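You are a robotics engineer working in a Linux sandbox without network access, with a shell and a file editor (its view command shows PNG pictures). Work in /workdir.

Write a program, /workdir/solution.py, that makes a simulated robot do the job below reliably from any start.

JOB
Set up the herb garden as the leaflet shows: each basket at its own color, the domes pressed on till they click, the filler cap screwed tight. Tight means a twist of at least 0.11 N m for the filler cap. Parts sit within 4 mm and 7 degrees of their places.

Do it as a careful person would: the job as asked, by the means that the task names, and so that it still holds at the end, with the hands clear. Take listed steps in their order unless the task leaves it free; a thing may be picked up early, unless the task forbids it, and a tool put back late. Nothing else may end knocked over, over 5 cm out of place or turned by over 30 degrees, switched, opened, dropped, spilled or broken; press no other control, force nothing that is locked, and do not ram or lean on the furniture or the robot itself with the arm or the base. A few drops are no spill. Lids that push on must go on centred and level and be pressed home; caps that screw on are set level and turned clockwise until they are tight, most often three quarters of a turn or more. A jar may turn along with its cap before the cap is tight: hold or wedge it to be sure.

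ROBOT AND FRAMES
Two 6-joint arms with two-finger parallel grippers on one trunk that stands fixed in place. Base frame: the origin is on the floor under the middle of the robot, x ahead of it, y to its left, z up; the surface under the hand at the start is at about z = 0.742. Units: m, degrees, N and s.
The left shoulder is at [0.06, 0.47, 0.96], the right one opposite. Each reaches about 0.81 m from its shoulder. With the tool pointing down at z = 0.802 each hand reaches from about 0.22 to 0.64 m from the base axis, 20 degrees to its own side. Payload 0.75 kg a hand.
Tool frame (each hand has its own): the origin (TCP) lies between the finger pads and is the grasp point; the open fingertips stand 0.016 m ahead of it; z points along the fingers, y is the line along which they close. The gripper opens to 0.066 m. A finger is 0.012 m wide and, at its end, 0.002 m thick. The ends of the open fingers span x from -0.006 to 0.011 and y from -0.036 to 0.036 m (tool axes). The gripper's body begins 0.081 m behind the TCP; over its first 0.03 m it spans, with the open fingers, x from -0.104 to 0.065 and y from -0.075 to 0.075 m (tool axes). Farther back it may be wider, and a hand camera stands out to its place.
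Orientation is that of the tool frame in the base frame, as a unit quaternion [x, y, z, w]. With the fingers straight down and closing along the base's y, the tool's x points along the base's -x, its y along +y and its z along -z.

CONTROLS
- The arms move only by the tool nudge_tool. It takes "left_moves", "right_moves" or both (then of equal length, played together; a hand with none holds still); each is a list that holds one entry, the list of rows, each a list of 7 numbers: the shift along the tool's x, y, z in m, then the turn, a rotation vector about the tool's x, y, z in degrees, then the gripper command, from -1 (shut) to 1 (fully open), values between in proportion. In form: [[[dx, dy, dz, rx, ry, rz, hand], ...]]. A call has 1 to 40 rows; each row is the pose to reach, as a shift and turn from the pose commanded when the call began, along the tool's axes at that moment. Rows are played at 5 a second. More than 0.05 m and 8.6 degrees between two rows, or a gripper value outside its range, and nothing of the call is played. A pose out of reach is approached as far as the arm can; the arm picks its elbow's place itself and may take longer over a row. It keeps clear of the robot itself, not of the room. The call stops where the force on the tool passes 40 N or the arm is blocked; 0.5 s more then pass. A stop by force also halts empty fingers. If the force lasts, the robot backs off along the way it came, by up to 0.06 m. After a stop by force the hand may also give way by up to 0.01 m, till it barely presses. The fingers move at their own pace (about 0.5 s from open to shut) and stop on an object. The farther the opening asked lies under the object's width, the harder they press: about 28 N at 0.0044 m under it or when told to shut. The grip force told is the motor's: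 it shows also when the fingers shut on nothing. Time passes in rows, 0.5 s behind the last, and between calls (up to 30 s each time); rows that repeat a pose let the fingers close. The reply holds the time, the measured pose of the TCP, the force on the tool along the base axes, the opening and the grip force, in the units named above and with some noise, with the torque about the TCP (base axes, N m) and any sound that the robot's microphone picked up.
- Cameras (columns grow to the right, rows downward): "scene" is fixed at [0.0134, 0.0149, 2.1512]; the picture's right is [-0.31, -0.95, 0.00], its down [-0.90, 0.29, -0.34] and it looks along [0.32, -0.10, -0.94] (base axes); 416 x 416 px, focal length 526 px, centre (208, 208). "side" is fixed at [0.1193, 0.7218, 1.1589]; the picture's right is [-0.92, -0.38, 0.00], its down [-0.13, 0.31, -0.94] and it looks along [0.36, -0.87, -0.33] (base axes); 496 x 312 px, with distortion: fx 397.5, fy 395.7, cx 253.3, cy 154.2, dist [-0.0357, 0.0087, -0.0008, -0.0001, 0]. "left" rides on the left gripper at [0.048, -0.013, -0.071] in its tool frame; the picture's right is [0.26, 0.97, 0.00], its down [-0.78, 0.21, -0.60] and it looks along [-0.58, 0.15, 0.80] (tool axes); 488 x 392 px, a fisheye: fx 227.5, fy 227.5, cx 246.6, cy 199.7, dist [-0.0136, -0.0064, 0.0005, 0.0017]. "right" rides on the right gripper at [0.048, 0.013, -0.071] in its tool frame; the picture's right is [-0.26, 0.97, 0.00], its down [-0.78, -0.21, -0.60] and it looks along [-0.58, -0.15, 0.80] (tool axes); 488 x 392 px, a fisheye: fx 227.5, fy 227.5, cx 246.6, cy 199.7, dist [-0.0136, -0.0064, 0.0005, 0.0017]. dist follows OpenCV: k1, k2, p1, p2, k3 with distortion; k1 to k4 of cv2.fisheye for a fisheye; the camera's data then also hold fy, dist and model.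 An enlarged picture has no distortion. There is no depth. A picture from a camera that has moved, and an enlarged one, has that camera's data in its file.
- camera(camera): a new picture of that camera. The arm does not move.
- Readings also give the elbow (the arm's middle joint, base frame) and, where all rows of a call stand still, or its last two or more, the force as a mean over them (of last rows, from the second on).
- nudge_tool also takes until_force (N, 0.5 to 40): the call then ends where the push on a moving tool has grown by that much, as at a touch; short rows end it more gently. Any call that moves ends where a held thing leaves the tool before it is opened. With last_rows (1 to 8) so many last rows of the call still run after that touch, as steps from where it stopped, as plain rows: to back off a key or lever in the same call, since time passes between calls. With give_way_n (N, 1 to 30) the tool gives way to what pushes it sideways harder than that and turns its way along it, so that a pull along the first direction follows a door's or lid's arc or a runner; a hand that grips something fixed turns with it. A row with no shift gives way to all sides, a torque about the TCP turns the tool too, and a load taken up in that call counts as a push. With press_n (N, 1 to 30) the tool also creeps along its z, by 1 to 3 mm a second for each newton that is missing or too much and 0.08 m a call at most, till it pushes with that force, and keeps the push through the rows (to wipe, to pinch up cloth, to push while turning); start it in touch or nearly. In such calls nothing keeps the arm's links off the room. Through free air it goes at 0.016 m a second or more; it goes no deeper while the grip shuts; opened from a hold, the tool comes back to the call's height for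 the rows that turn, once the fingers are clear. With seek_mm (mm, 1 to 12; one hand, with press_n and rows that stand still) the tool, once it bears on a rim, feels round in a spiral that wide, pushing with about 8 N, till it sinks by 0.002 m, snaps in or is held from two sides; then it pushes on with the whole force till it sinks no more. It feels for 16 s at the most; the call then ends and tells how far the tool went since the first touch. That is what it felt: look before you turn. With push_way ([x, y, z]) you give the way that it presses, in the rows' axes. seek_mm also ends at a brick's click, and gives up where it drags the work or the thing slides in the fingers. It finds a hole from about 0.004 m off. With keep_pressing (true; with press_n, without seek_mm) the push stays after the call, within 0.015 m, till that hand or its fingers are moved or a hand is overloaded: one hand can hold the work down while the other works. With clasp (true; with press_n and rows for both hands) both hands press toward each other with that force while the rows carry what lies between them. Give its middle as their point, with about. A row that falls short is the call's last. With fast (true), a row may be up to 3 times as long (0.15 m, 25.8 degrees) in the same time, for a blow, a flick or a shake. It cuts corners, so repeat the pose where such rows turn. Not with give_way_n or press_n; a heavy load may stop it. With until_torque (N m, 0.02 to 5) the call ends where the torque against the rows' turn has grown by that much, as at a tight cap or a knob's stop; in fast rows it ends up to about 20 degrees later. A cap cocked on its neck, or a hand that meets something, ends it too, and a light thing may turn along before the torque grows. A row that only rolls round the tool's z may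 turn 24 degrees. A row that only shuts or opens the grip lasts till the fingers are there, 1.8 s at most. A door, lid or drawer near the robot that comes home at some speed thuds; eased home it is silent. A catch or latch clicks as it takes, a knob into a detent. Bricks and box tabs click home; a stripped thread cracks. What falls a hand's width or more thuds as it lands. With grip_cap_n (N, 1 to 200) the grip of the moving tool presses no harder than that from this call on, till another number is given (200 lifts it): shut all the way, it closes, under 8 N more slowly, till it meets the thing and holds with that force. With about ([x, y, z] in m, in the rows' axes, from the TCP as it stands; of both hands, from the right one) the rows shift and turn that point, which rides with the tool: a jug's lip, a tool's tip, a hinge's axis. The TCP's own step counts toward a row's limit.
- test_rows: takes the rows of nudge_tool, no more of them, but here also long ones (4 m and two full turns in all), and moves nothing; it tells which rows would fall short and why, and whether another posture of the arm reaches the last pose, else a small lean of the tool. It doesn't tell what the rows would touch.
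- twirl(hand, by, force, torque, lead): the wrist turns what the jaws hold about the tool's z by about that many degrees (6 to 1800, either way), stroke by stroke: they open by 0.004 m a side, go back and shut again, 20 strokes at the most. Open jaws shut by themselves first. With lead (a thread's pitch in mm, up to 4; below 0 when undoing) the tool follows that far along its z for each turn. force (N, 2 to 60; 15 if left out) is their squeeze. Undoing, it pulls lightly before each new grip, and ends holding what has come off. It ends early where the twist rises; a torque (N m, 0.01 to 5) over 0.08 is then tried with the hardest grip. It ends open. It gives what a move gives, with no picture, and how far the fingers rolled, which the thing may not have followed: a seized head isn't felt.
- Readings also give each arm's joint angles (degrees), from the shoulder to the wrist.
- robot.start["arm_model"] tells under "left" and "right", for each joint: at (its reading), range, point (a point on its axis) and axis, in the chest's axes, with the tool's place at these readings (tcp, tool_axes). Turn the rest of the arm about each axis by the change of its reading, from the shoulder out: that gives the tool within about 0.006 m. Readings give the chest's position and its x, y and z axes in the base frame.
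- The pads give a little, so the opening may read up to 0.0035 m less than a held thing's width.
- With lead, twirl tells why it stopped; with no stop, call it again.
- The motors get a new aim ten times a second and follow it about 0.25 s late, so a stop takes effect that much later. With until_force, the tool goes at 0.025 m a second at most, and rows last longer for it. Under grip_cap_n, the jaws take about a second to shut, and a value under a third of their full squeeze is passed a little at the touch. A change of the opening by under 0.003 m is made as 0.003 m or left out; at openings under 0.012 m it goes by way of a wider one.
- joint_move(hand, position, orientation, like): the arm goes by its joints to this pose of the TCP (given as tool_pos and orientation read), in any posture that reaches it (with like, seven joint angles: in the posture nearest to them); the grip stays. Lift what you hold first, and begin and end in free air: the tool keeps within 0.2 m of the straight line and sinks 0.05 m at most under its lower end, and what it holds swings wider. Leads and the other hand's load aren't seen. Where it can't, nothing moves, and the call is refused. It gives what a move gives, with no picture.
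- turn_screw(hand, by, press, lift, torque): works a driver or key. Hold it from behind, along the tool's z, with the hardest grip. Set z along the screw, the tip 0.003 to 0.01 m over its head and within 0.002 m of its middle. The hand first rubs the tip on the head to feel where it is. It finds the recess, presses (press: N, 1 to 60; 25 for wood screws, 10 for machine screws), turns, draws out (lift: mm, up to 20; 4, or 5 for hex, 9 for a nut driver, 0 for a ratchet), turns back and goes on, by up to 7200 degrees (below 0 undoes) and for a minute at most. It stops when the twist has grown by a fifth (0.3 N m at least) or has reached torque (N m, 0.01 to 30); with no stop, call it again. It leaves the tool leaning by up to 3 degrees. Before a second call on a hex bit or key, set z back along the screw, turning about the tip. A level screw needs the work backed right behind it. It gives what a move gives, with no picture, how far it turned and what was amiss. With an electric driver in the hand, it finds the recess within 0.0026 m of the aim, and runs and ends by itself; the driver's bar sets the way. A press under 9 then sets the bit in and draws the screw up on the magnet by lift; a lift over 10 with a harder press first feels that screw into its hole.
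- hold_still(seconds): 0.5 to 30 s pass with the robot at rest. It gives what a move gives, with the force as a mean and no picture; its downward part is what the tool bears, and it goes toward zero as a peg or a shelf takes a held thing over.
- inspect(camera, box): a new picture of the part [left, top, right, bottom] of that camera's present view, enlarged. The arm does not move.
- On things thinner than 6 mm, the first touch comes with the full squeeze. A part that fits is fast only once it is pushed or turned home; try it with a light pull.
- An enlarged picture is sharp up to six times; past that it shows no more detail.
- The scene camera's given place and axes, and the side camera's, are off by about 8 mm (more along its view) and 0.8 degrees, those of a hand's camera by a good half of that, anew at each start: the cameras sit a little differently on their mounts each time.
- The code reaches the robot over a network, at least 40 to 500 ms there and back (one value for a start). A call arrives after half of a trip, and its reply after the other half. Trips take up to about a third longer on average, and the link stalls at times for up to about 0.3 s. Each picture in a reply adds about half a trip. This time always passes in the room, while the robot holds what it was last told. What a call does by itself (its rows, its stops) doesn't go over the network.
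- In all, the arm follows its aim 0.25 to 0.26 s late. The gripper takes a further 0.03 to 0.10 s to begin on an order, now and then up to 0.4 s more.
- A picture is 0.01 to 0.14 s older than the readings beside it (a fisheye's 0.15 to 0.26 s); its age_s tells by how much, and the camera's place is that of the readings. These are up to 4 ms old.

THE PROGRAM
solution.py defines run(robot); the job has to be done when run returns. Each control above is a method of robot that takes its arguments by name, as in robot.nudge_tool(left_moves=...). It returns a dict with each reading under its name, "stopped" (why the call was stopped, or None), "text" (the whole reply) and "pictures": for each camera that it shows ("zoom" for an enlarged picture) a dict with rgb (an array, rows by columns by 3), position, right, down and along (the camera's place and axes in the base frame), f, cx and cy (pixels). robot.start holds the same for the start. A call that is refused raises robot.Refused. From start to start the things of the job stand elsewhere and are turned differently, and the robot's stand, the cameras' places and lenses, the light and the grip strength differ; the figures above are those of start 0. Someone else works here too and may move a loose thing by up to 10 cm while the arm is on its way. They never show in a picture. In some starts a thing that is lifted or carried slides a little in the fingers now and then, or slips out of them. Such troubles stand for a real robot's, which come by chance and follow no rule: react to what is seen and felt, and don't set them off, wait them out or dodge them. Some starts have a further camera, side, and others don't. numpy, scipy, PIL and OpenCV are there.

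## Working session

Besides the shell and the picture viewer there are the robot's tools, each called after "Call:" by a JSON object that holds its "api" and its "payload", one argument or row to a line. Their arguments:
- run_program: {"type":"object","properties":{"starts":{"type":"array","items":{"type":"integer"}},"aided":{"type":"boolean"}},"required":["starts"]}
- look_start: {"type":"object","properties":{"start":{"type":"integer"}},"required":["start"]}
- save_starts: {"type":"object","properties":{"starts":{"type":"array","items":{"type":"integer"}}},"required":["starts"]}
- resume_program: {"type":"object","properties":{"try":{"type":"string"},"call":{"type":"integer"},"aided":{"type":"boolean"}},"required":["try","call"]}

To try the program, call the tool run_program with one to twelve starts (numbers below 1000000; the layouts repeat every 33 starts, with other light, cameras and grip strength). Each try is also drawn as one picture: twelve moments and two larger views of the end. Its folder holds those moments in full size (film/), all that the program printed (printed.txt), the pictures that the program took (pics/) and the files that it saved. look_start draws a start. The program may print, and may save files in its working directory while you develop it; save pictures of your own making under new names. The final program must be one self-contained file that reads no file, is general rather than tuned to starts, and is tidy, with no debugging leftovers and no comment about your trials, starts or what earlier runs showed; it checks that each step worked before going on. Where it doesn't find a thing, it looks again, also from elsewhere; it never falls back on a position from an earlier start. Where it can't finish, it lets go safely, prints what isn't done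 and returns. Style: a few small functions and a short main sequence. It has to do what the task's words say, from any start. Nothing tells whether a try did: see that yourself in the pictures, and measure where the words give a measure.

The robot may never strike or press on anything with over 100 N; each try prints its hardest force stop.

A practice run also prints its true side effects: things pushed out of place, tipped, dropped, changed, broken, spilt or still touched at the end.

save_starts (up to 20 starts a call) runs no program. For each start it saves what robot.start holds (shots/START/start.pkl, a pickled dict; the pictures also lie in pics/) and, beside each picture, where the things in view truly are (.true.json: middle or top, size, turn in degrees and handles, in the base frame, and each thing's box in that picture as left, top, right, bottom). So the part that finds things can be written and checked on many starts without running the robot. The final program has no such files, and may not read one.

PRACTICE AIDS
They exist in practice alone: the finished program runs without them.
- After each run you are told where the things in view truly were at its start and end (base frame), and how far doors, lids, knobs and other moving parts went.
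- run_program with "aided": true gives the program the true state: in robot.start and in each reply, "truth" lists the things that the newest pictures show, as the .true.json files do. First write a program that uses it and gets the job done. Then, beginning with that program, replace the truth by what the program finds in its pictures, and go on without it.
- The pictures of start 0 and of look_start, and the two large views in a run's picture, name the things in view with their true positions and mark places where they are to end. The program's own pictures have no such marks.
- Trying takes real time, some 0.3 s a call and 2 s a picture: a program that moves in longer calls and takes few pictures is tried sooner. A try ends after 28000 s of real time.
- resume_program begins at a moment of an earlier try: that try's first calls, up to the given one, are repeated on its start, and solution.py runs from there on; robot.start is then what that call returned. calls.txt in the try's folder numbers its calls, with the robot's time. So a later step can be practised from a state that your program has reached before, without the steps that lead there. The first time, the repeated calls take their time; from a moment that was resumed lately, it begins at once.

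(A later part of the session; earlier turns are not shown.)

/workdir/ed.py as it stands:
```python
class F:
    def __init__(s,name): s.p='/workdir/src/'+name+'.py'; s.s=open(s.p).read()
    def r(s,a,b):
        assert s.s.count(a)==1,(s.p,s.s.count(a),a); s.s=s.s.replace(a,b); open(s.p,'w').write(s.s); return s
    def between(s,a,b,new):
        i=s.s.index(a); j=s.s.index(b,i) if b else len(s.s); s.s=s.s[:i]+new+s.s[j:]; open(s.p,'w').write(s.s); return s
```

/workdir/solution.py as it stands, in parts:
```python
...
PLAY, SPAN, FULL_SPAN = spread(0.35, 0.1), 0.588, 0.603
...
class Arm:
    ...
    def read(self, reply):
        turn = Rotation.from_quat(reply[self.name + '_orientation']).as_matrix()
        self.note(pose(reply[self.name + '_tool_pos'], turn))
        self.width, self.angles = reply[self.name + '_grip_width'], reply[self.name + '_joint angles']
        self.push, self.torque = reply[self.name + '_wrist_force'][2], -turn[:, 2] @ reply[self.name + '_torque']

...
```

```bash
cd /workdir && cat src/a_kin.py src/b_shape.py src/c_view.py src/f_chain.py
```

```text
from dataclasses import dataclass
from functools import cache, cached_property
from itertools import islice, product
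from operator import itemgetter

import cv2
import numpy as np
from scipy import ndimage
from scipy.optimize import linear_sum_assignment
from scipy.spatial import ConvexHull
from scipy.spatial.transform import Rotation

MM, DEG = 0.001, np.pi / 180
X, Y, Z = np.eye(3)


# ---------------------------------------------------------------- poses

def rot(vector):
    return cv2.Rodrigues(np.asarray(vector, float))[0]


def rotvec(matrix):
    return Rotation.from_matrix(matrix[:3, :3]).as_rotvec()


def pose(place=(0, 0, 0), turn=(0, 0, 0)):
    """4 x 4 pose from a place and a rotation vector or matrix."""
    T = np.eye(4)
    T[:3, :3] = turn if np.ndim(turn) == 2 else rot(turn)
    T[:3, 3] = place
    return T


def inv(T):
    return pose(-T[:3, :3].T @ T[:3, 3], T[:3, :3].T)


def apply(T, points):
    return np.asarray(points, float) @ T[:3, :3].T + T[:3, 3]


def raised(T, height):
    return pose(height * Z) @ T


def unit(v):
    v = np.asarray(v, float)
    return v / np.maximum(np.linalg.norm(v, axis=-1, keepdims=True), 1e-12)


def cross(a, b):
    return np.array([a[1] * b[2] - a[2] * b[1], a[2] * b[0] - a[0] * b[2], a[0] * b[1] - a[1] * b[0]])


def wrap(angle):
    return (angle + np.pi) % (2 * np.pi) - np.pi


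# ---------------------------------------------------------------- shapes

class Solid:
    """Convex body, given by its corners in mm."""

    def __init__(self, corners):
        self.corners = np.asarray(corners, float) * MM
        self.planes = np.unique(ConvexHull(self.corners).equations.round(6), axis=0)
        self.middle = (self.corners.max(0) + self.corners.min(0)) / 2
        self.radius = np.linalg.norm(self.corners - self.middle, axis=1).max()

    def distance(self, points):
        return (points @ self.planes[:, :3].T + self.planes[:, 3]).max(-1)

    def hides(self, points, eye, margin):
        """Which points cannot be seen from the eye, with the body grown by the margin."""
        sight = self.middle - eye
        if sight @ sight - (unit(points - eye) @ sight).max(initial=0) ** 2 > (self.radius + margin) ** 2:
            return False
        start = points @ self.planes[:, :3].T + self.planes[:, 3] - margin
        rate = (eye - points) @ self.planes[:, :3].T
        meet = -start / np.where(np.abs(rate) < 1e-12, 1e-12, rate)
        enter = np.where(rate < 0, meet, 0).max(1)
        leave = np.where(rate >= 0, meet, 1).min(1)
        return np.maximum(enter, 0) < np.minimum(leave, 1)


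def box(x0, x1, y0, y1, z0, z1):
    return Solid([(x, y, z) for x in (x0, x1) for y in (y0, y1) for z in (z0, z1)])


def cone(*profile, at=(0, 0)):
    """A round body, from its radii and their heights in turn."""
    return Solid([(at[0] + r * np.cos(a), at[1] + r * np.sin(a), z)
                  for r, z in zip(profile[::2], profile[1::2]) for a in np.arange(16) * np.pi / 8])


def spokes(count):
    a = (np.arange(count) + 0.5) * 2 * np.pi / count
    return np.column_stack([np.cos(a), np.sin(a), 0 * a])


class Shape:
    """A part's bodies and the edges that it shows in a picture; sizes are given in mm.

    Each edge point has a tangent and an outward direction. Its step tells whether the picture
    gets darker (-1) or brighter (+1) outward, or 0 where that depends on the background; it is doubled
    for an edge that shows only in some lights.
    """

    def __init__(self, *solids):
        self.solids, self.sides, self.shoulders = list(solids), [], []
        self.edges = np.zeros((0, 10))

    def add(self, points, tangents, outward, step):
        columns = [np.broadcast_to(c, (len(points), 3)) for c in (points * MM, tangents, outward)]
        self.edges = np.vstack([self.edges, np.column_stack(columns + [np.full(len(points), step)])])

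    def line(self, a, b, count, outward=Z, step=0):
        a, b = np.array(a, float), np.array(b, float)
        self.add(a + (np.arange(count)[:, None] + 0.5) / count * (b - a), unit(b - a), outward, step)

    def frame(self, x0, x1, y0, y1, z, counts, step=0, gap=0):
        self.line((x0 + gap, y0, z), (x1 - gap, y0, z), counts[0], -Y, step)
        self.line((x0 + gap, y1, z), (x1 - gap, y1, z), counts[0], Y, step)
        self.line((x0, y0 + gap, z), (x0, y1 - gap, z), counts[1], -X, step)
        self.line((x1, y0 + gap, z), (x1, y1 - gap, z), counts[1], X, step)

    def circle(self, r, z, count, x=0, y=0, step=0):
        out = spokes(count)
        self.add(out * r + (x, y, z), np.cross(Z, out), out, step)

    def side(self, a, ra, b, rb, count):
        """Outline of a round or tapered rod from a to b."""
        self.sides.append((np.array(a) * MM, ra * MM, np.array(b) * MM, rb * MM, count))

    def shoulder(self, radius, z, rounding, count):
        """Outline of the rounded upper edge of a round body."""
        self.shoulders.append((radius * MM, z * MM, rounding * MM, count))

    def block(self, x0, x1, y0, y1, z0, z1, r, counts):
        """A box whose edges are rounded by r; its outline is that of twelve rods."""
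        low, high = np.array([x0, y0, z0]) + r, np.array([x1, y1, z1]) - r
        inner = [np.where(np.array(c), high, low) for c in np.ndindex(2, 2, 2)]
        self.solids.append(Solid([c + s * r * axis for c in inner for axis in np.eye(3) for s in (-1, 1)]))
        for a in inner:
            for axis in range(3):
                if a[axis] == low[axis] and counts[axis]:
                    self.side(a, r, np.where(np.arange(3) == axis, high, a), r, counts[axis])

    def corners(self):
        return np.vstack([solid.corners for solid in self.solids])

    @cached_property
    def dots(self):
        """Points along all edges of the bodies, to test for room."""
        dots = []
        for solid in self.solids:
            hull = ConvexHull(solid.corners)
            for face, k in np.ndindex(hull.neighbors.shape):
                other = hull.neighbors[face, k]
                if other > face and hull.equations[face, :3] @ hull.equations[other, :3] < 0.9:
                    a, b = solid.corners[np.delete(hull.simplices[face], k)]
                    dots += list(np.linspace(a, b, int(np.linalg.norm(a - b) / 0.006) + 2))
        return np.unique(np.round(dots, 4), axis=0)

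    def distance(self, points):
        corners = self.corners()
        gaps = np.maximum(corners.min(0) - points, points - corners.max(0)).max(-1)
        near = gaps < 0.03
        gaps[near] = np.min([solid.distance(points[near]) for solid in self.solids], 0)
        return gaps

    def seen_from(self, eye):
        """Rows of point, tangent, outward direction and step, for an eye in the part's frame."""
        rows = [self.edges]
        for a, ra, b, rb, count in self.sides:
            length = np.linalg.norm(b - a)
            axis = (b - a) / length
            height = (eye - a) @ axis
            toward = eye - a - height * axis
            cos = np.clip((ra + (rb - ra) * height / length) / max(np.linalg.norm(toward), 1e-9), -1, 1)
            toward = unit(toward)
            across = np.sqrt(1 - cos * cos) * cross(axis, toward)
            share = (np.arange(count)[:, None] + 0.5) / count
            for out in (cos * toward + across, cos * toward - across):
                p, q = a + ra * out, b + rb * out
                row = np.zeros((count, 10))
                row[:, :3], row[:, 3:6], row[:, 6:9] = p + share * (q - p), unit(q - p), out
                rows.append(row)
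        for radius, z, rounding, count in self.shoulders:
            out = spokes(count)
            ahead, up = out @ eye - radius, eye[2] - z
            rise = np.arctan2(up, ahead) - np.arccos(np.minimum(rounding / np.hypot(up, ahead), 1))
            normals = np.cos(rise)[:, None] * out + np.sin(rise)[:, None] * Z
            row = np.column_stack([radius * out + z * Z + rounding * normals, np.cross(Z, out), normals, 0 * rise])
            rows.append(row[(rise > 0) & (rise < np.pi / 2)])
        return np.vstack(rows)

    def hides(self, points, eye, margin):
        hidden = np.zeros(len(points), bool)
        for solid in self.solids:
            hidden |= solid.hides(points, eye, margin)
        return hidden


# ---------------------------------------------------------------- pictures

def contrast(slope):
    return np.sqrt(slope.mean(-1) ** 2 + 2 * slope.var(-1))


class View:
    """A picture with its lens and the camera's pose as the robot gives it."""

    def __init__(self, picture, camera, whole=None):
        self.rgb = np.asarray(picture['rgb'], np.float32)
        self.size = np.array(self.rgb.shape[1::-1])
        self.f = np.array([picture['f'], picture.get('fy', picture['f'])])
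        self.centre = np.array([picture['cx'], picture['cy']]) - 0.5
        self.fisheye = picture['dist'] if picture.get('model') == 'fisheye' else None
        axes = np.column_stack([picture['right'], picture['down'], picture['along']])
        self.given = pose(picture['position'], Rotation.from_matrix(axes).as_matrix())
        self.camera, self.aim = camera, inv((whole or self).given) @ self.given

    @property
    def T(self):
        return self.camera.T @ self.aim

    def pixels(self, points):
        """Pixels of points in the base frame."""
        return self.project(apply(inv(self.T), points))

    def project(self, points):
        """Pixels of points in the camera's frame."""
        flat, depth = points[..., :2], points[..., 2:]
        if self.fisheye is None:
            return self.centre + self.f * flat / np.maximum(depth, 1e-3)
        r = np.hypot(flat[..., :1], flat[..., 1:]) + 1e-12
        angle = np.arctan2(r, depth)
        return self.centre + self.f * flat * (self.bend(angle) * angle / r)

    def bend(self, angle):
        k, square = self.fisheye, np.minimum(angle, 1.4) ** 2
        return 1 + square * (k[0] + square * (k[1] + square * (k[2] + square * k[3])))

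    def rays(self, pixels):
        flat = (np.asarray(pixels, float) - self.centre) / self.f
        if self.fisheye is None:
            return unit(np.concatenate([flat, np.ones_like(flat[..., :1])], -1))
        angle = r = np.linalg.norm(flat, axis=-1, keepdims=True) + 1e-12
        for _ in range(4):
            angle = r / self.bend(angle)
        return np.concatenate([flat / r * np.sin(angle), np.cos(angle)], -1)

    def shows(self, pixels, border=3):
        inside = ((pixels > border) & (pixels < self.size - 1 - border)).all(-1)
        if self.fisheye is not None:
            inside &= np.linalg.norm(pixels - self.centre, axis=-1) < 0.49 * self.size[0] - border
        return inside

    def margin(self, points):
        """How far inside the picture these points of the base frame lie, in pixels."""
        pixels = self.pixels(points)
        return np.minimum(pixels, self.size - pixels).min()

    def around(self, point, radius):
        """Middle and half side of a square in the picture that holds all within the radius of a point."""
        return self.pixels(point), self.f[0] * radius / np.linalg.norm(point - self.T[:3, 3])

    def sample(self, pixels, image=None):
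        image = self.rgb if image is None else image
        grid = np.asarray(pixels, np.float32).reshape(len(pixels), -1, 2)
        values = cv2.remap(image, grid, None, cv2.INTER_LINEAR, borderMode=cv2.BORDER_REPLICATE)
        return values.reshape(np.shape(pixels)[:-1] + image.shape[2:])

    def outline(self, edges, T):
        """Pixels and outward normals of edge points of a part whose pose in the camera is T."""
        points = apply(T, edges[:, :3])
        pixels = self.project(points)
        along = unit(self.project(points + 1e-4 * edges[:, 3:6] @ T[:3, :3].T) - pixels)
        outward = self.project(points + 1e-4 * edges[:, 6:9] @ T[:3, :3].T) - pixels
        normals = along[:, ::-1] * (1, -1)
        return pixels, normals * np.where((normals * outward).sum(1) < 0, -1, 1)[:, None]

    @cached_property
    def grain(self):
        width, height = self.size // 6
        sizes = contrast(np.diff(cv2.blur(self.rgb, (2, 3))[height:-height, width:-width], axis=1))
        return np.percentile(sizes[sizes > 0], 30) if sizes.any() else 1

    def steps(self, pixels, normals, signs, reach):
        """Offsets and strengths of the colour steps along each normal, a row for each point.
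        At a strength of 1 a step can just be told from the picture's grain."""
        offsets = np.arange(-np.ceil(reach) - 1.5, np.ceil(reach) + 1.6, 0.5)
        line = pixels[:, None] + offsets[:, None] * normals[:, None]
        along = (normals[:, ::-1] * (1, -1))[:, None]
        colours = sum(self.sample(line + k * along) for k in (-1, 0, 1)) / 3
        colours = ndimage.gaussian_filter1d(colours, 0.8, axis=1, mode='nearest')
        slope = colours[:, 2:] - colours[:, :-2]
        light, size = slope.mean(2), contrast(slope)
        before, here, after = size[:, :-2], size[:, 1:-1], size[:, 2:]
        peak = (here > before) & (here >= after) & (light[:, 1:-1] * signs[:, None] >= 0)
        shift = 0.25 * (after - before) / np.maximum(2 * here - before - after, 1e-6)
        strength = np.where(peak, here / (0.006 * (colours[:, 2:-2].mean(2) + 40) + 2.5 * self.grain), 0)
        return offsets[2:-2] + np.clip(shift, -0.5, 0.5), strength


# ---------------------------------------------------------------- arm geometry

AXES = np.array([Z, Y, Y, X, Y, X])
LINKS = np.array([(0, 0, 0), (0, 0, 0), (0.06, 0, 0.3), (0.2, 0, 0), (0.1, 0, 0), (0, 0, 0)])
HAND, FOLD = 0.1997, np.array([0, 0, np.pi / 2, 0, 0, 0])
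LOWEST, HIGHEST = np.radians([(-175, -104, 2, -175, -105, -175), (175, 70, 178, 175, 126, 175)])
MASSES = np.array([0, 0.79, 0.32, 0.41, 0.12, 0.65])
CENTRES = np.array([(0, 0, 0, 1), (0.02, 0, 0.2, 1), (0.105, 0, 0, 1), (0.05, 0, 0, 1), (0.046, 0, 0.01, 1),
                    (0.11, 0, 0.01, 1)])


def chain(q):
    """Frames of the six links and of the tool, from the shoulder."""
    frames, T = [], np.eye(4)
    for axis, link, angle in zip(AXES, LINKS, q - FOLD):
        T = T @ pose(link, axis * angle)
        frames.append(T)
    return np.array(frames + [T @ pose(HAND * X, Y * np.pi / 2)])


def jacobian(frames):
    """Shift of the TCP and turn of the tool, in base axes, for each joint."""
    axes = np.einsum('nij,nj->ni', frames[:6, :3, :3], AXES)
    return np.vstack([np.cross(axes, frames[6, :3, 3] - frames[:6, :3, 3]).T, axes.T])


def joints_for(T):
    """Joint angles for tool poses given from the shoulder; nan where they are out of reach."""
    wrist = T[..., :3, 3] - HAND * T[..., :3, 2]
    upper, lower, crank = np.linalg.norm(LINKS[2]), 0.3, np.arctan2(0.06, 0.3)
    span = np.linalg.norm(wrist, axis=-1)
    span = np.where((span < upper + lower) & (span > 0.05), span, np.nan)
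    waist = np.arctan2(wrist[..., 1], wrist[..., 0])
    shoulder = np.arccos(wrist[..., 2] / span) - np.arccos((upper ** 2 + span ** 2 - lower ** 2) / (2 * upper * span))
    elbow = np.arccos((span ** 2 - upper ** 2 - lower ** 2) / (2 * upper * lower))
    pitch = shoulder + elbow
    along = np.stack([np.sin(pitch) * np.cos(waist), np.sin(pitch) * np.sin(waist), np.cos(pitch)], -1)
    across = np.stack([-np.sin(waist), np.cos(waist), 0 * waist], -1)
    R = np.stack([along, across, np.cross(along, across)], -2) @ T[..., :3, :3]
    return np.stack([waist, shoulder - crank, elbow + crank, np.arctan2(R[..., 1, 2], -R[..., 2, 2]),
                     np.arccos(R[..., 0, 2].clip(-1, 1)), np.arctan2(R[..., 0, 1], -R[..., 0, 0])], -1)


def within_limits(q, margin=0):
    return ((q > LOWEST + margin) & (q < HIGHEST - margin)).all(-1)


def weight(frames):
    """Torque of the arm's own weight at each joint."""
    loads = np.einsum('nij,nj->ni', frames[:6], CENTRES) * MASSES[:, None]
    loads = np.cumsum(loads[::-1], 0)[::-1]
    moments = np.cross(loads[:, :3] - loads[:, 3:] * frames[:6, :3, 3], -9.81 * Z)
    return np.einsum('nij,nj,ni->n', frames[:6, :3, :3], AXES, moments)
```

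```bash
cd /workdir && cat src/h_map.py src/k_plan.py; cat build.sh
```

```text
# ---------------------------------------------------------------- finding things by colour

# Red and blue against green, and brightness, as logarithms against the table's colour: means, then spreads.
COLOURS = {'table': (0, 0, -0.05, 0.025, 0.022, 0.35), 'white': (0.09, 0.085, 0.1, 0.028, 0.028, 0.35),
           'grey': (0.075, 0.12, -0.15, 0.045, 0.045, 0.28), 'clear': (-0.018, 0.068, 0.1, 0.025, 0.024, 0.25),
           'dark': (-0.04, 0.16, -1.2, 0.11, 0.1, 0.35), 'brown': (0.41, -0.3, -1.2, 0.12, 0.2, 0.4),
           'green': (-1.2, -0.65, -0.6, 0.4, 0.22, 0.5), 'yellow': (0.28, -1.4, -0.2, 0.08, 0.4, 0.5),
           'blue': (-1.0, 0.45, -0.5, 0.35, 0.15, 0.5), 'purple': (0.87, 1.15, -1.5, 0.3, 0.35, 0.7),
           'orange': (0.76, -1.15, -0.6, 0.14, 0.35, 0.5), 'shade': (-0.07, -0.03, -0.8, 0.08, 0.06, 0.25)}
CELL, CORNER, CELLS = 2 * MM, np.array([0.1, -0.85]), np.array([500, 800])
BASE_PLATE = Shape(box(-200, 180, -620, 620, 773, 835), *(cone(102, 835, 102, 910, at=(60, y)) for y in (-470, 470)))
PARKED_ARM = Shape(*gripper_shape(66).solids, box(-50, 340, -45, 45, -245, -130))


def colours_of(rgb, table):
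    """For each colour's name, the pixels that may have that colour."""
    light = np.log(rgb + 8) - np.log(table + 8)
    values = np.stack([light[..., 0] - light[..., 1], light[..., 2] - light[..., 1], light[..., 1]], -1)
    costs = np.array([(((values - c[:3]) / c[3:]) ** 2).sum(-1) for c in np.float32(list(COLOURS.values()))])
    return {name: (cost < costs.min(0) + 3) & (cost <= costs[0]) & (cost < 14) for name, cost in zip(COLOURS, costs)}


def covers(region, points):
    cells = np.clip(np.int32((points[..., :2] - CORNER) / CELL), 0, CELLS - 1)
    return region[cells[..., 0], cells[..., 1]] > 0


def hull(region):
    """The convex outline round the large pieces of a region, filled."""
    region = cv2.morphologyEx(np.uint8(region), cv2.MORPH_OPEN, np.ones((7, 7)))
    pieces = cv2.findContours(region, cv2.RETR_EXTERNAL, cv2.CHAIN_APPROX_SIMPLE)[0]
    pieces = [piece for piece in pieces if cv2.contourArea(piece) >= 0.15 * max(map(cv2.contourArea, pieces))]
    return cv2.fillConvexPoly(0 * region, cv2.convexHull(np.vstack(pieces)), 1) if pieces else region


class TableMap:
    """Pictures of one camera, thrown onto the table's plane and sorted by colour. top is what surely is
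    the table's top; ground takes in its shaded borders too."""

    def __init__(self, views, bench):
        self.bench, table, camera = bench, bench.table, views[0].camera
        self.eye = apply(inv(table.T), views[0].T[:3, 3])
        flat = CORNER + CELL * np.indices(CELLS).transpose(1, 2, 0)
        points = apply(table.T, np.dstack([flat, 0 * flat[..., 0]]))
        rgb, self.seen = np.zeros(points.shape, np.float32), np.zeros(CELLS, bool)
        for view in views:
            pixels = view.pixels(points)
            shown = view.shows(pixels, 1)
            rgb[shown], self.seen = view.sample(pixels)[shown], self.seen | shown
        if camera.parent:
            local = apply(inv(camera.parent.T), points[self.seen])
            self.seen[self.seen] = ~camera.fingers.hides(local, camera.local[:3, 3], 1.5 * MM)
        self.seen &= ~self.shadows([(BASE_PLATE, pose())] + [(PARKED_ARM, arm.home) for arm in bench.arms if not camera.parent])
        rgb = cv2.GaussianBlur(rgb, (0, 0), 0.8)
        middle = self.seen & (np.abs(flat - (0.47, 0)) < (0.2, 0.45)).all(2) & ~self.shadows(bench.things())
        middle = middle if middle.sum() > 500 else self.seen
        top = middle & (rgb[..., 1] >= np.percentile(rgb[middle, 1], 30))
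        for _ in range(2):
            self.colours = colours_of(rgb, np.median(rgb[top] / rgb[top, 1:2], 0) * np.median(rgb[top, 1]))
            top = self.colours['table'] & middle
        self.bare = self.seen & (self.colours['table'] | self.colours['shade'])
        self.top = hull(self.seen & self.colours['table'])
        self.ground = hull(self.top | self.bare & cv2.dilate(self.top, np.ones((51, 51))))

    def cells(self, points):
        """Where points above the table appear in the map."""
        scale = self.eye[2] / np.maximum(self.eye[2] - points[..., 2:], 0.02)
        return (self.eye[:2] + scale * (points[..., :2] - self.eye[:2]) - CORNER) / CELL

    def shadow(self, shape, T, low=(0, 0), size=CELLS):
        mask = np.zeros(size, np.uint8)
        for solid in shape.solids:
            corners = (self.cells(apply(T, solid.corners)) - low)[:, ::-1]
            cv2.fillConvexPoly(mask, cv2.convexHull(np.int32(8 * corners)), 1, shift=3)
        return mask > 0

    def shadows(self, things):
        return np.any([self.shadow(shape, inv(self.bench.table.T) @ T) for shape, T in things], 0)

    def match(self, shape, T, marks, reach):
        """How well the part's shadow fits the marks near the pose T, and the pose where it fits best."""
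        cells = self.cells(apply(T, shape.corners()))
        low, size = np.int32(cells.min(0)) - 4, np.int32(np.ptp(cells, axis=0)) + 10
        inside = np.float32(self.shadow(shape, T, low, size))
        ring = cv2.dilate(inside, np.ones((7, 7))) - inside
        window = cv2.warpAffine(marks, np.float32([[1, 0, reach - low[1]], [0, 1, reach - low[0]]]),
                                tuple(size[::-1] + 2 * reach))
        scores = (cv2.matchTemplate(window, inside / inside.sum(), cv2.TM_CCORR)
                  - cv2.matchTemplate(np.maximum(window, 0), ring / ring.sum(), cv2.TM_CCORR))
        step = np.array(np.unravel_index(scores.argmax(), scores.shape)) - reach
        return scores.max(), pose(np.r_[step * CELL, 0]) @ T

    def candidates(self, part, rest):
        """Scores and poses on the table at which the part may be if it rests this way, the best first."""
        free = (self.seen & ~self.shadows(self.bench.things())) * cv2.dilate(self.ground, np.ones((15, 15)))
        free, own = cv2.erode(free, np.ones((3, 3))), self.colours[part.colour]
        marks = np.float32(free * np.select([own, self.bare], [1, -0.2 if part.colour == 'clear' else -0.7], -0.2))
        blobs = cv2.morphologyEx(free * own, cv2.MORPH_CLOSE, np.ones((3, 3)))
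        _, _, stats, middles = cv2.connectedComponentsWithStats(cv2.morphologyEx(blobs, cv2.MORPH_OPEN, np.ones((3, 3))))
        shape, found = part.kind.shape, []
        area = self.shadow(shape, pose((0.45, 0, 0)) @ part.kind.rests[0]).sum()
        for stat, middle in zip(stats[1:], middles[1:]):
            if 0.25 * area < stat[4] < 10 * area:
                reach = int(max(stat[2:4]) / 3 + 4)
                tries = [self.match(shape, self.centred(shape, T, middle[::-1]), marks, reach)
                         for T in part.kind.headings(rest, 48)]
                for i, (score, T) in enumerate(tries):
                    if score >= max(0.15, tries[i - 1][0], tries[(i + 1) % len(tries)][0]):
                        found.append(self.match(shape, T, marks, reach))
        return sorted([(score, T) for score, T in found if self.likely(part.kind, T)], key=lambda pair: -pair[0])

    def likely(self, kind, T):
        """All things stand on the table; the leaflet faces its reader, and the parts lie within reach."""
        middle = apply(T, kind.middle)
        near = any(np.linalg.norm(middle[:2] - arm.foot[:2, 3]) < 0.8 for arm in self.bench.arms)
        return covers(self.ground, middle) and (T[0, 1] > 0.5 if kind is LEAFLET else near)

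    def centred(self, shape, T, cell):
        for _ in range(4):
            cells = self.cells(apply(T, shape.corners()))
            T = pose(np.r_[0.9 * CELL * (cell - (cells.max(0) + cells.min(0)) / 2), 0]) @ T
        return T


# ---------------------------------------------------------------- choosing grips and ways

def strain(arm, tools):
    """How awkward these tool poses are for the arm; infinite where it cannot work there."""
    waist, shoulder, elbow, forearm, wrist, roll = np.moveaxis(arm.aim(tools), -1, 0) / DEG
    able = ((np.abs(waist) < 120) & (shoulder < 69.7) & (elbow > 25) & (elbow < 165) & (np.abs(forearm) < 140)
            & (wrist > 18) & (wrist < 120) & (np.abs(roll) < 163))
    cost = ((np.maximum(60 - elbow, 0) / 12) ** 2 + (np.maximum(40 - wrist, 0) / 15) ** 2
            + (np.maximum(shoulder - 63, 0) / 3) ** 2 + (forearm / 100) ** 2 + (roll / 200) ** 2)
    return np.where(able, cost, np.inf)


def hold_costs(bench, tools, rise):
    """Cost for each arm of working at these tool poses and of rising from them. Beyond the table's top there may be
    furniture, which the gripper's side block has to stay above."""
    tilt = np.arccos(np.clip(-tools[..., 2, 2], -1, 1)) / DEG
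    sight = np.arccos(np.clip(-tools[..., 2, :3] @ (-0.58, 0, 0.8), -1, 1)) / DEG
    block = tools[..., :3, :] @ (-0.104, 0, -0.097, 1)
    astray = (block[..., 2] < bench.table.T[2, 3] + 0.1) & ~covers(bench.top, block)
    cost = 6 * np.tanh((tilt / 50) ** 2) + (np.maximum(sight - 65, 0) / 12) ** 2 + 20 * astray
    return np.array([cost + (strain(arm, tools) + strain(arm, raised(tools, rise))) / 2 for arm in bench.arms])


def options(bench, part, T, rise, grips=None, obstacles=()):
    """Tool poses, by grip and turn, for the part at the pose T, and their costs for each arm."""
    grips = grips or part.grips
    tools = T @ part.kind.alike @ np.array([grip.T for grip in grips])[:, None]
    costs, things = hold_costs(bench, tools, rise), bench.things(part) + list(obstacles)
    for i, grip in enumerate(grips):
        able = np.isfinite(costs[:, i]).any(0)
        if able.any():
            room = bench.hand_room(tools[i, able], grip.width + SPARE, things)
            costs[:, i, able] += np.where(room > -6 * MM, 4 * np.exp(-room.clip(-6 * MM) / (3 * MM)), np.inf)
            costs[:, i, able] += 10 * (bench.room(spread_out(tools[i, able], SIGHT), things).min(1) < 0)
            costs[:, i] += grip.cost + part.tried.count(grip) ** 2
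    return tools, costs


def cheapest(costs):
    return np.unravel_index(costs.argmin(), costs.shape)


def stopovers(bench, part, rest):
    """Poses where the part could be put down for a new grip: on the table, the deck also on the tank's rim."""
    inside = cv2.erode(bench.top * ~bench.clutter, np.ones((21, 21)))
    places = np.array([pose((x, y, 0)) for x in np.arange(0.24, 0.62, 0.025) for y in np.arange(-0.5, 0.45, 0.025)])
    poses = (places[:, None] @ part.kind.headings(rest, 16)).reshape(-1, 4, 4)
    poses = list(bench.table.T @ poses[covers(inside, spread_out(poses, 0.8 * part.kind.shape.dots[::13])).all(1)])
    if part is bench.deck:
        poses += [bench.tank.T @ pose((x * MM, 0, RIM * MM), turn * DEG * Z)
                  for x in range(-105, 106, 15) for turn in (-30, -15, 0, 15, 30) if abs(x) > 15]
    return np.array(poses)


def overhang(part):
    """How far a part has to be drawn out from under the robot's base plate before it can be lifted."""
    return max(BASE_PLATE.corners()[:, 0].max() + 0.012 - apply(part.T, part.kind.shape.corners())[:, 0].min(), 0)


def plan(bench, part, goal):
    """Arm, grip and the tool's pose on the part for taking it, and a stopover if that grip cannot bring it to its goal."""
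    tools, taking = options(bench, part, part.T, 0.03)
    taking = np.maximum(taking, hold_costs(bench, pose(overhang(part) * X) @ tools, 0.03))
    leaving = options(bench, part, goal, part.kind.depth + 0.01)[1].min(2)
    leaving[:, len(part.kind.grips):] = np.inf
    costs, stop = taking + leaving[..., None], None
    for rest in part.kind.rests[:None if part.toppled else 1] * int(costs.min() > 9):
        poses = stopovers(bench, part, rest)
        holds = part.kind.alike[::3 if part.kind.round else 1] @ np.array([grip.T for grip in part.grips])[:, None]
        easiest = np.array([hold_costs(bench, poses[:, None] @ hold, 0.03).min(2) for hold in holds]).transpose(2, 1, 0)
        onward = easiest + (easiest + leaving).min((1, 2), keepdims=True) + 5
        rough = (taking.min(2) + onward).min((1, 2))
        free = (poses[i] for i in np.argsort(rough) if rough[i] < costs.min() and has_room(bench, part, poses[i]))
        for T in islice(free, 12 if part.kind.round and not part.toppled else 60):
            between = options(bench, part, T, 0.03)[1].min(2)
            total = taking + between[..., None] + (between + leaving).min() + 5
            if total.min() < costs.min():
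                costs, stop = total, T
        leaving = np.minimum(leaving, onward.min(0, initial=np.inf) + 5)
    if np.isinf(costs.min()):
        part.missed.append(part.T)
        raise Trouble('no grip reaches both the part and its place')
    arm, grip, turn = cheapest(costs)
    return bench.arms[arm], part.grips[grip], inv(part.T) @ tools[grip, turn], stop


def free_place(bench, arm):
    """A pose on the table at which the arm can put down what it holds, within easy reach and upright if it can."""
    part, index = arm.load, bench.arms.index(arm)
    holds = part.kind.alike @ arm.hold.T
    poses = stopovers(bench, part, min(part.kind.rests, key=lambda rest: max((rest @ holds)[:, 2, 2].min(), -0.45)))
    costs = hold_costs(bench, poses[:, None] @ holds, 0.03)[index].min(1)
    costs += 50 * np.maximum(np.linalg.norm((poses - arm.foot)[:, :2, 3], axis=1) - 0.45, 0)
    for T in poses[np.argsort(costs)[:np.isfinite(costs).sum()]]:
        if has_room(bench, part, T) and np.isfinite(options(bench, part, T, 0.03, arm.holds())[1][index].min()):
            return T
    raise Trouble('there is no place to put it down')


def has_room(bench, part, T):
    shape, things = part.kind.shape, bench.things(part) + bench.blocked
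    if T[2, 3] > bench.table.T[2, 3] + 0.05:
        return True
    return all(min(other.distance(apply(inv(U) @ T, shape.dots)).min(), shape.distance(apply(inv(T) @ U, other.dots)).min())
               > 0.012 for other, U in things)


def way_room(bench, arm, path):
    tools, things = np.array([arm.reached(q) for q in path]), bench.things(arm.load)
    room = bench.hand_room(tools, max(arm.width, arm.opening), things)
    if arm.load:
        room = np.minimum(room, bench.room(spread_out(tools @ arm.load.local, arm.load.kind.shape.dots), things).min(1))
    return room


def finely(path):
    """A path of joint readings in small steps, without its first point."""
    return np.vstack([np.linspace(a, b, int(np.abs(a - b).max() / (2 * DEG) + 1.999))[1:] for a, b in zip(path, path[1:])])


def travel(bench, arm, goal):
    """Takes the tool through free air to a pose: up, across and down, and slowly where room is short."""
    start, best = arm.tool.T, (np.inf, None)
    for height, span in product((0, 0.03, 0.06, 0.1, 0.15, 0.2), (0.588, 0.5, 0.42)):
        up, down = [arm.ascent(T, max(start[2, 3], goal[2, 3]) + height - T[2, 3], span) for T in (start, goal)]
        path = finely(np.vstack([up, down[::-1]]))
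        if len(path) == 0:
            return
        room, places = way_room(bench, arm, np.vstack([up[0], path])), np.array([arm.reached(q) for q in path])
        ends = [gap + 0.5 * np.linalg.norm((places - T)[:, :2, 3], axis=1) - 2 * MM
                for gap, T in ((room[0], start), (room[-1], goal))]
        lack = (np.minimum(np.min(ends, 0), 0.025) - room[1:]).max() + 4 * max(min(room[0], room[-1], 3 * MM) - room.min(), 0)
        best = min(best, (lack, path), key=itemgetter(0))
        if lack < 0:
            break
    if best[0] > 0.02:
        raise Trouble('there is no free way')
    arm.follow(best[1], 1 if best[0] < 0 else 0.4)


def parked(arm):
    return np.linalg.norm((arm.tool.T - arm.home)[:3, 3]) < 0.03


def call_up(bench, arm):
    """Clears the way for this arm."""
    for other in bench.arms:
        if other is not arm and not parked(other):
            travel(bench, other, other.home)
#!/bin/sh
cd /workdir; if [ "$1" = dev ]; then cat src/[a-y]_*.py src/dev.py $2 > solution.py; else cat src/[a-y]_*.py > solution.py; fi; python3 -m py_compile solution.py; wc -l solution.py
mkdir -p /tmp/chk && cd /tmp/chk && python3 -c "import runpy; runpy.run_path('/workdir/solution.py')['run']" && echo loads
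```

```bash
cd /workdir && cat > t.py <<'EOF'
from ed import F
F('a_kin').r("from dataclasses import dataclass\n",'''"""Sets up the herb garden in the leaflet's order: pump, deck, filler cap, baskets, sponges, domes, post and lamp.

The parts are found by their colours and followed by their outlines, which also shows the errors of the arms and the
cameras. Each step is checked by sight, the cap also by its twist and each dome by its click. The job is at the end.
"""
from dataclasses import dataclass
''')
F('k_plan').r("(0.588, 0.5, 0.42)","(SPAN, 0.5, 0.42)")
EOF
python3 t.py; ./build.sh; python3 -m pyflakes solution.py 2>&1 | head; awk 'length>128' solution.py | wc -l; grep -nE "open\(|pickle|imwrite|log\(" solution.py | grep -v np.log; cat > t.py <<'EOF'
import ast,re
s=open('solution.py').read(); t=ast.parse(s)
names=[n.name for n in ast.walk(t) if isinstance(n,(ast.FunctionDef,ast.ClassDef))]+[n.id for x in t.body if isinstance(x,ast.Assign) for n in ast.walk(x) if isinstance(n,ast.Name) and isinstance(n.ctx,ast.Store)]+[a.name for x in t.body if isinstance(x,ast.ImportFrom) for a in x.names]
print([n for n in set(names) if len(re.findall(r'\b'+n+r'\b',s))<2])
print(sorted(((n.end_lineno-n.lineno+1,n.name) for n in ast.walk(t) if isinstance(n,ast.FunctionDef)))[-6:])
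EOF
python3 t.py; rm -rf src_065; cp -r src src_065; cp solution.py final_065.py
```

```text
2158 solution.py
loads
python3.13: No module named pyflakes
0
['wrap', 'rays', 'run']
[(24, '__init__'), (24, 'find'), (25, 'plan'), (25, 'seen_from'), (28, 'press'), (30, '__init__')]
```

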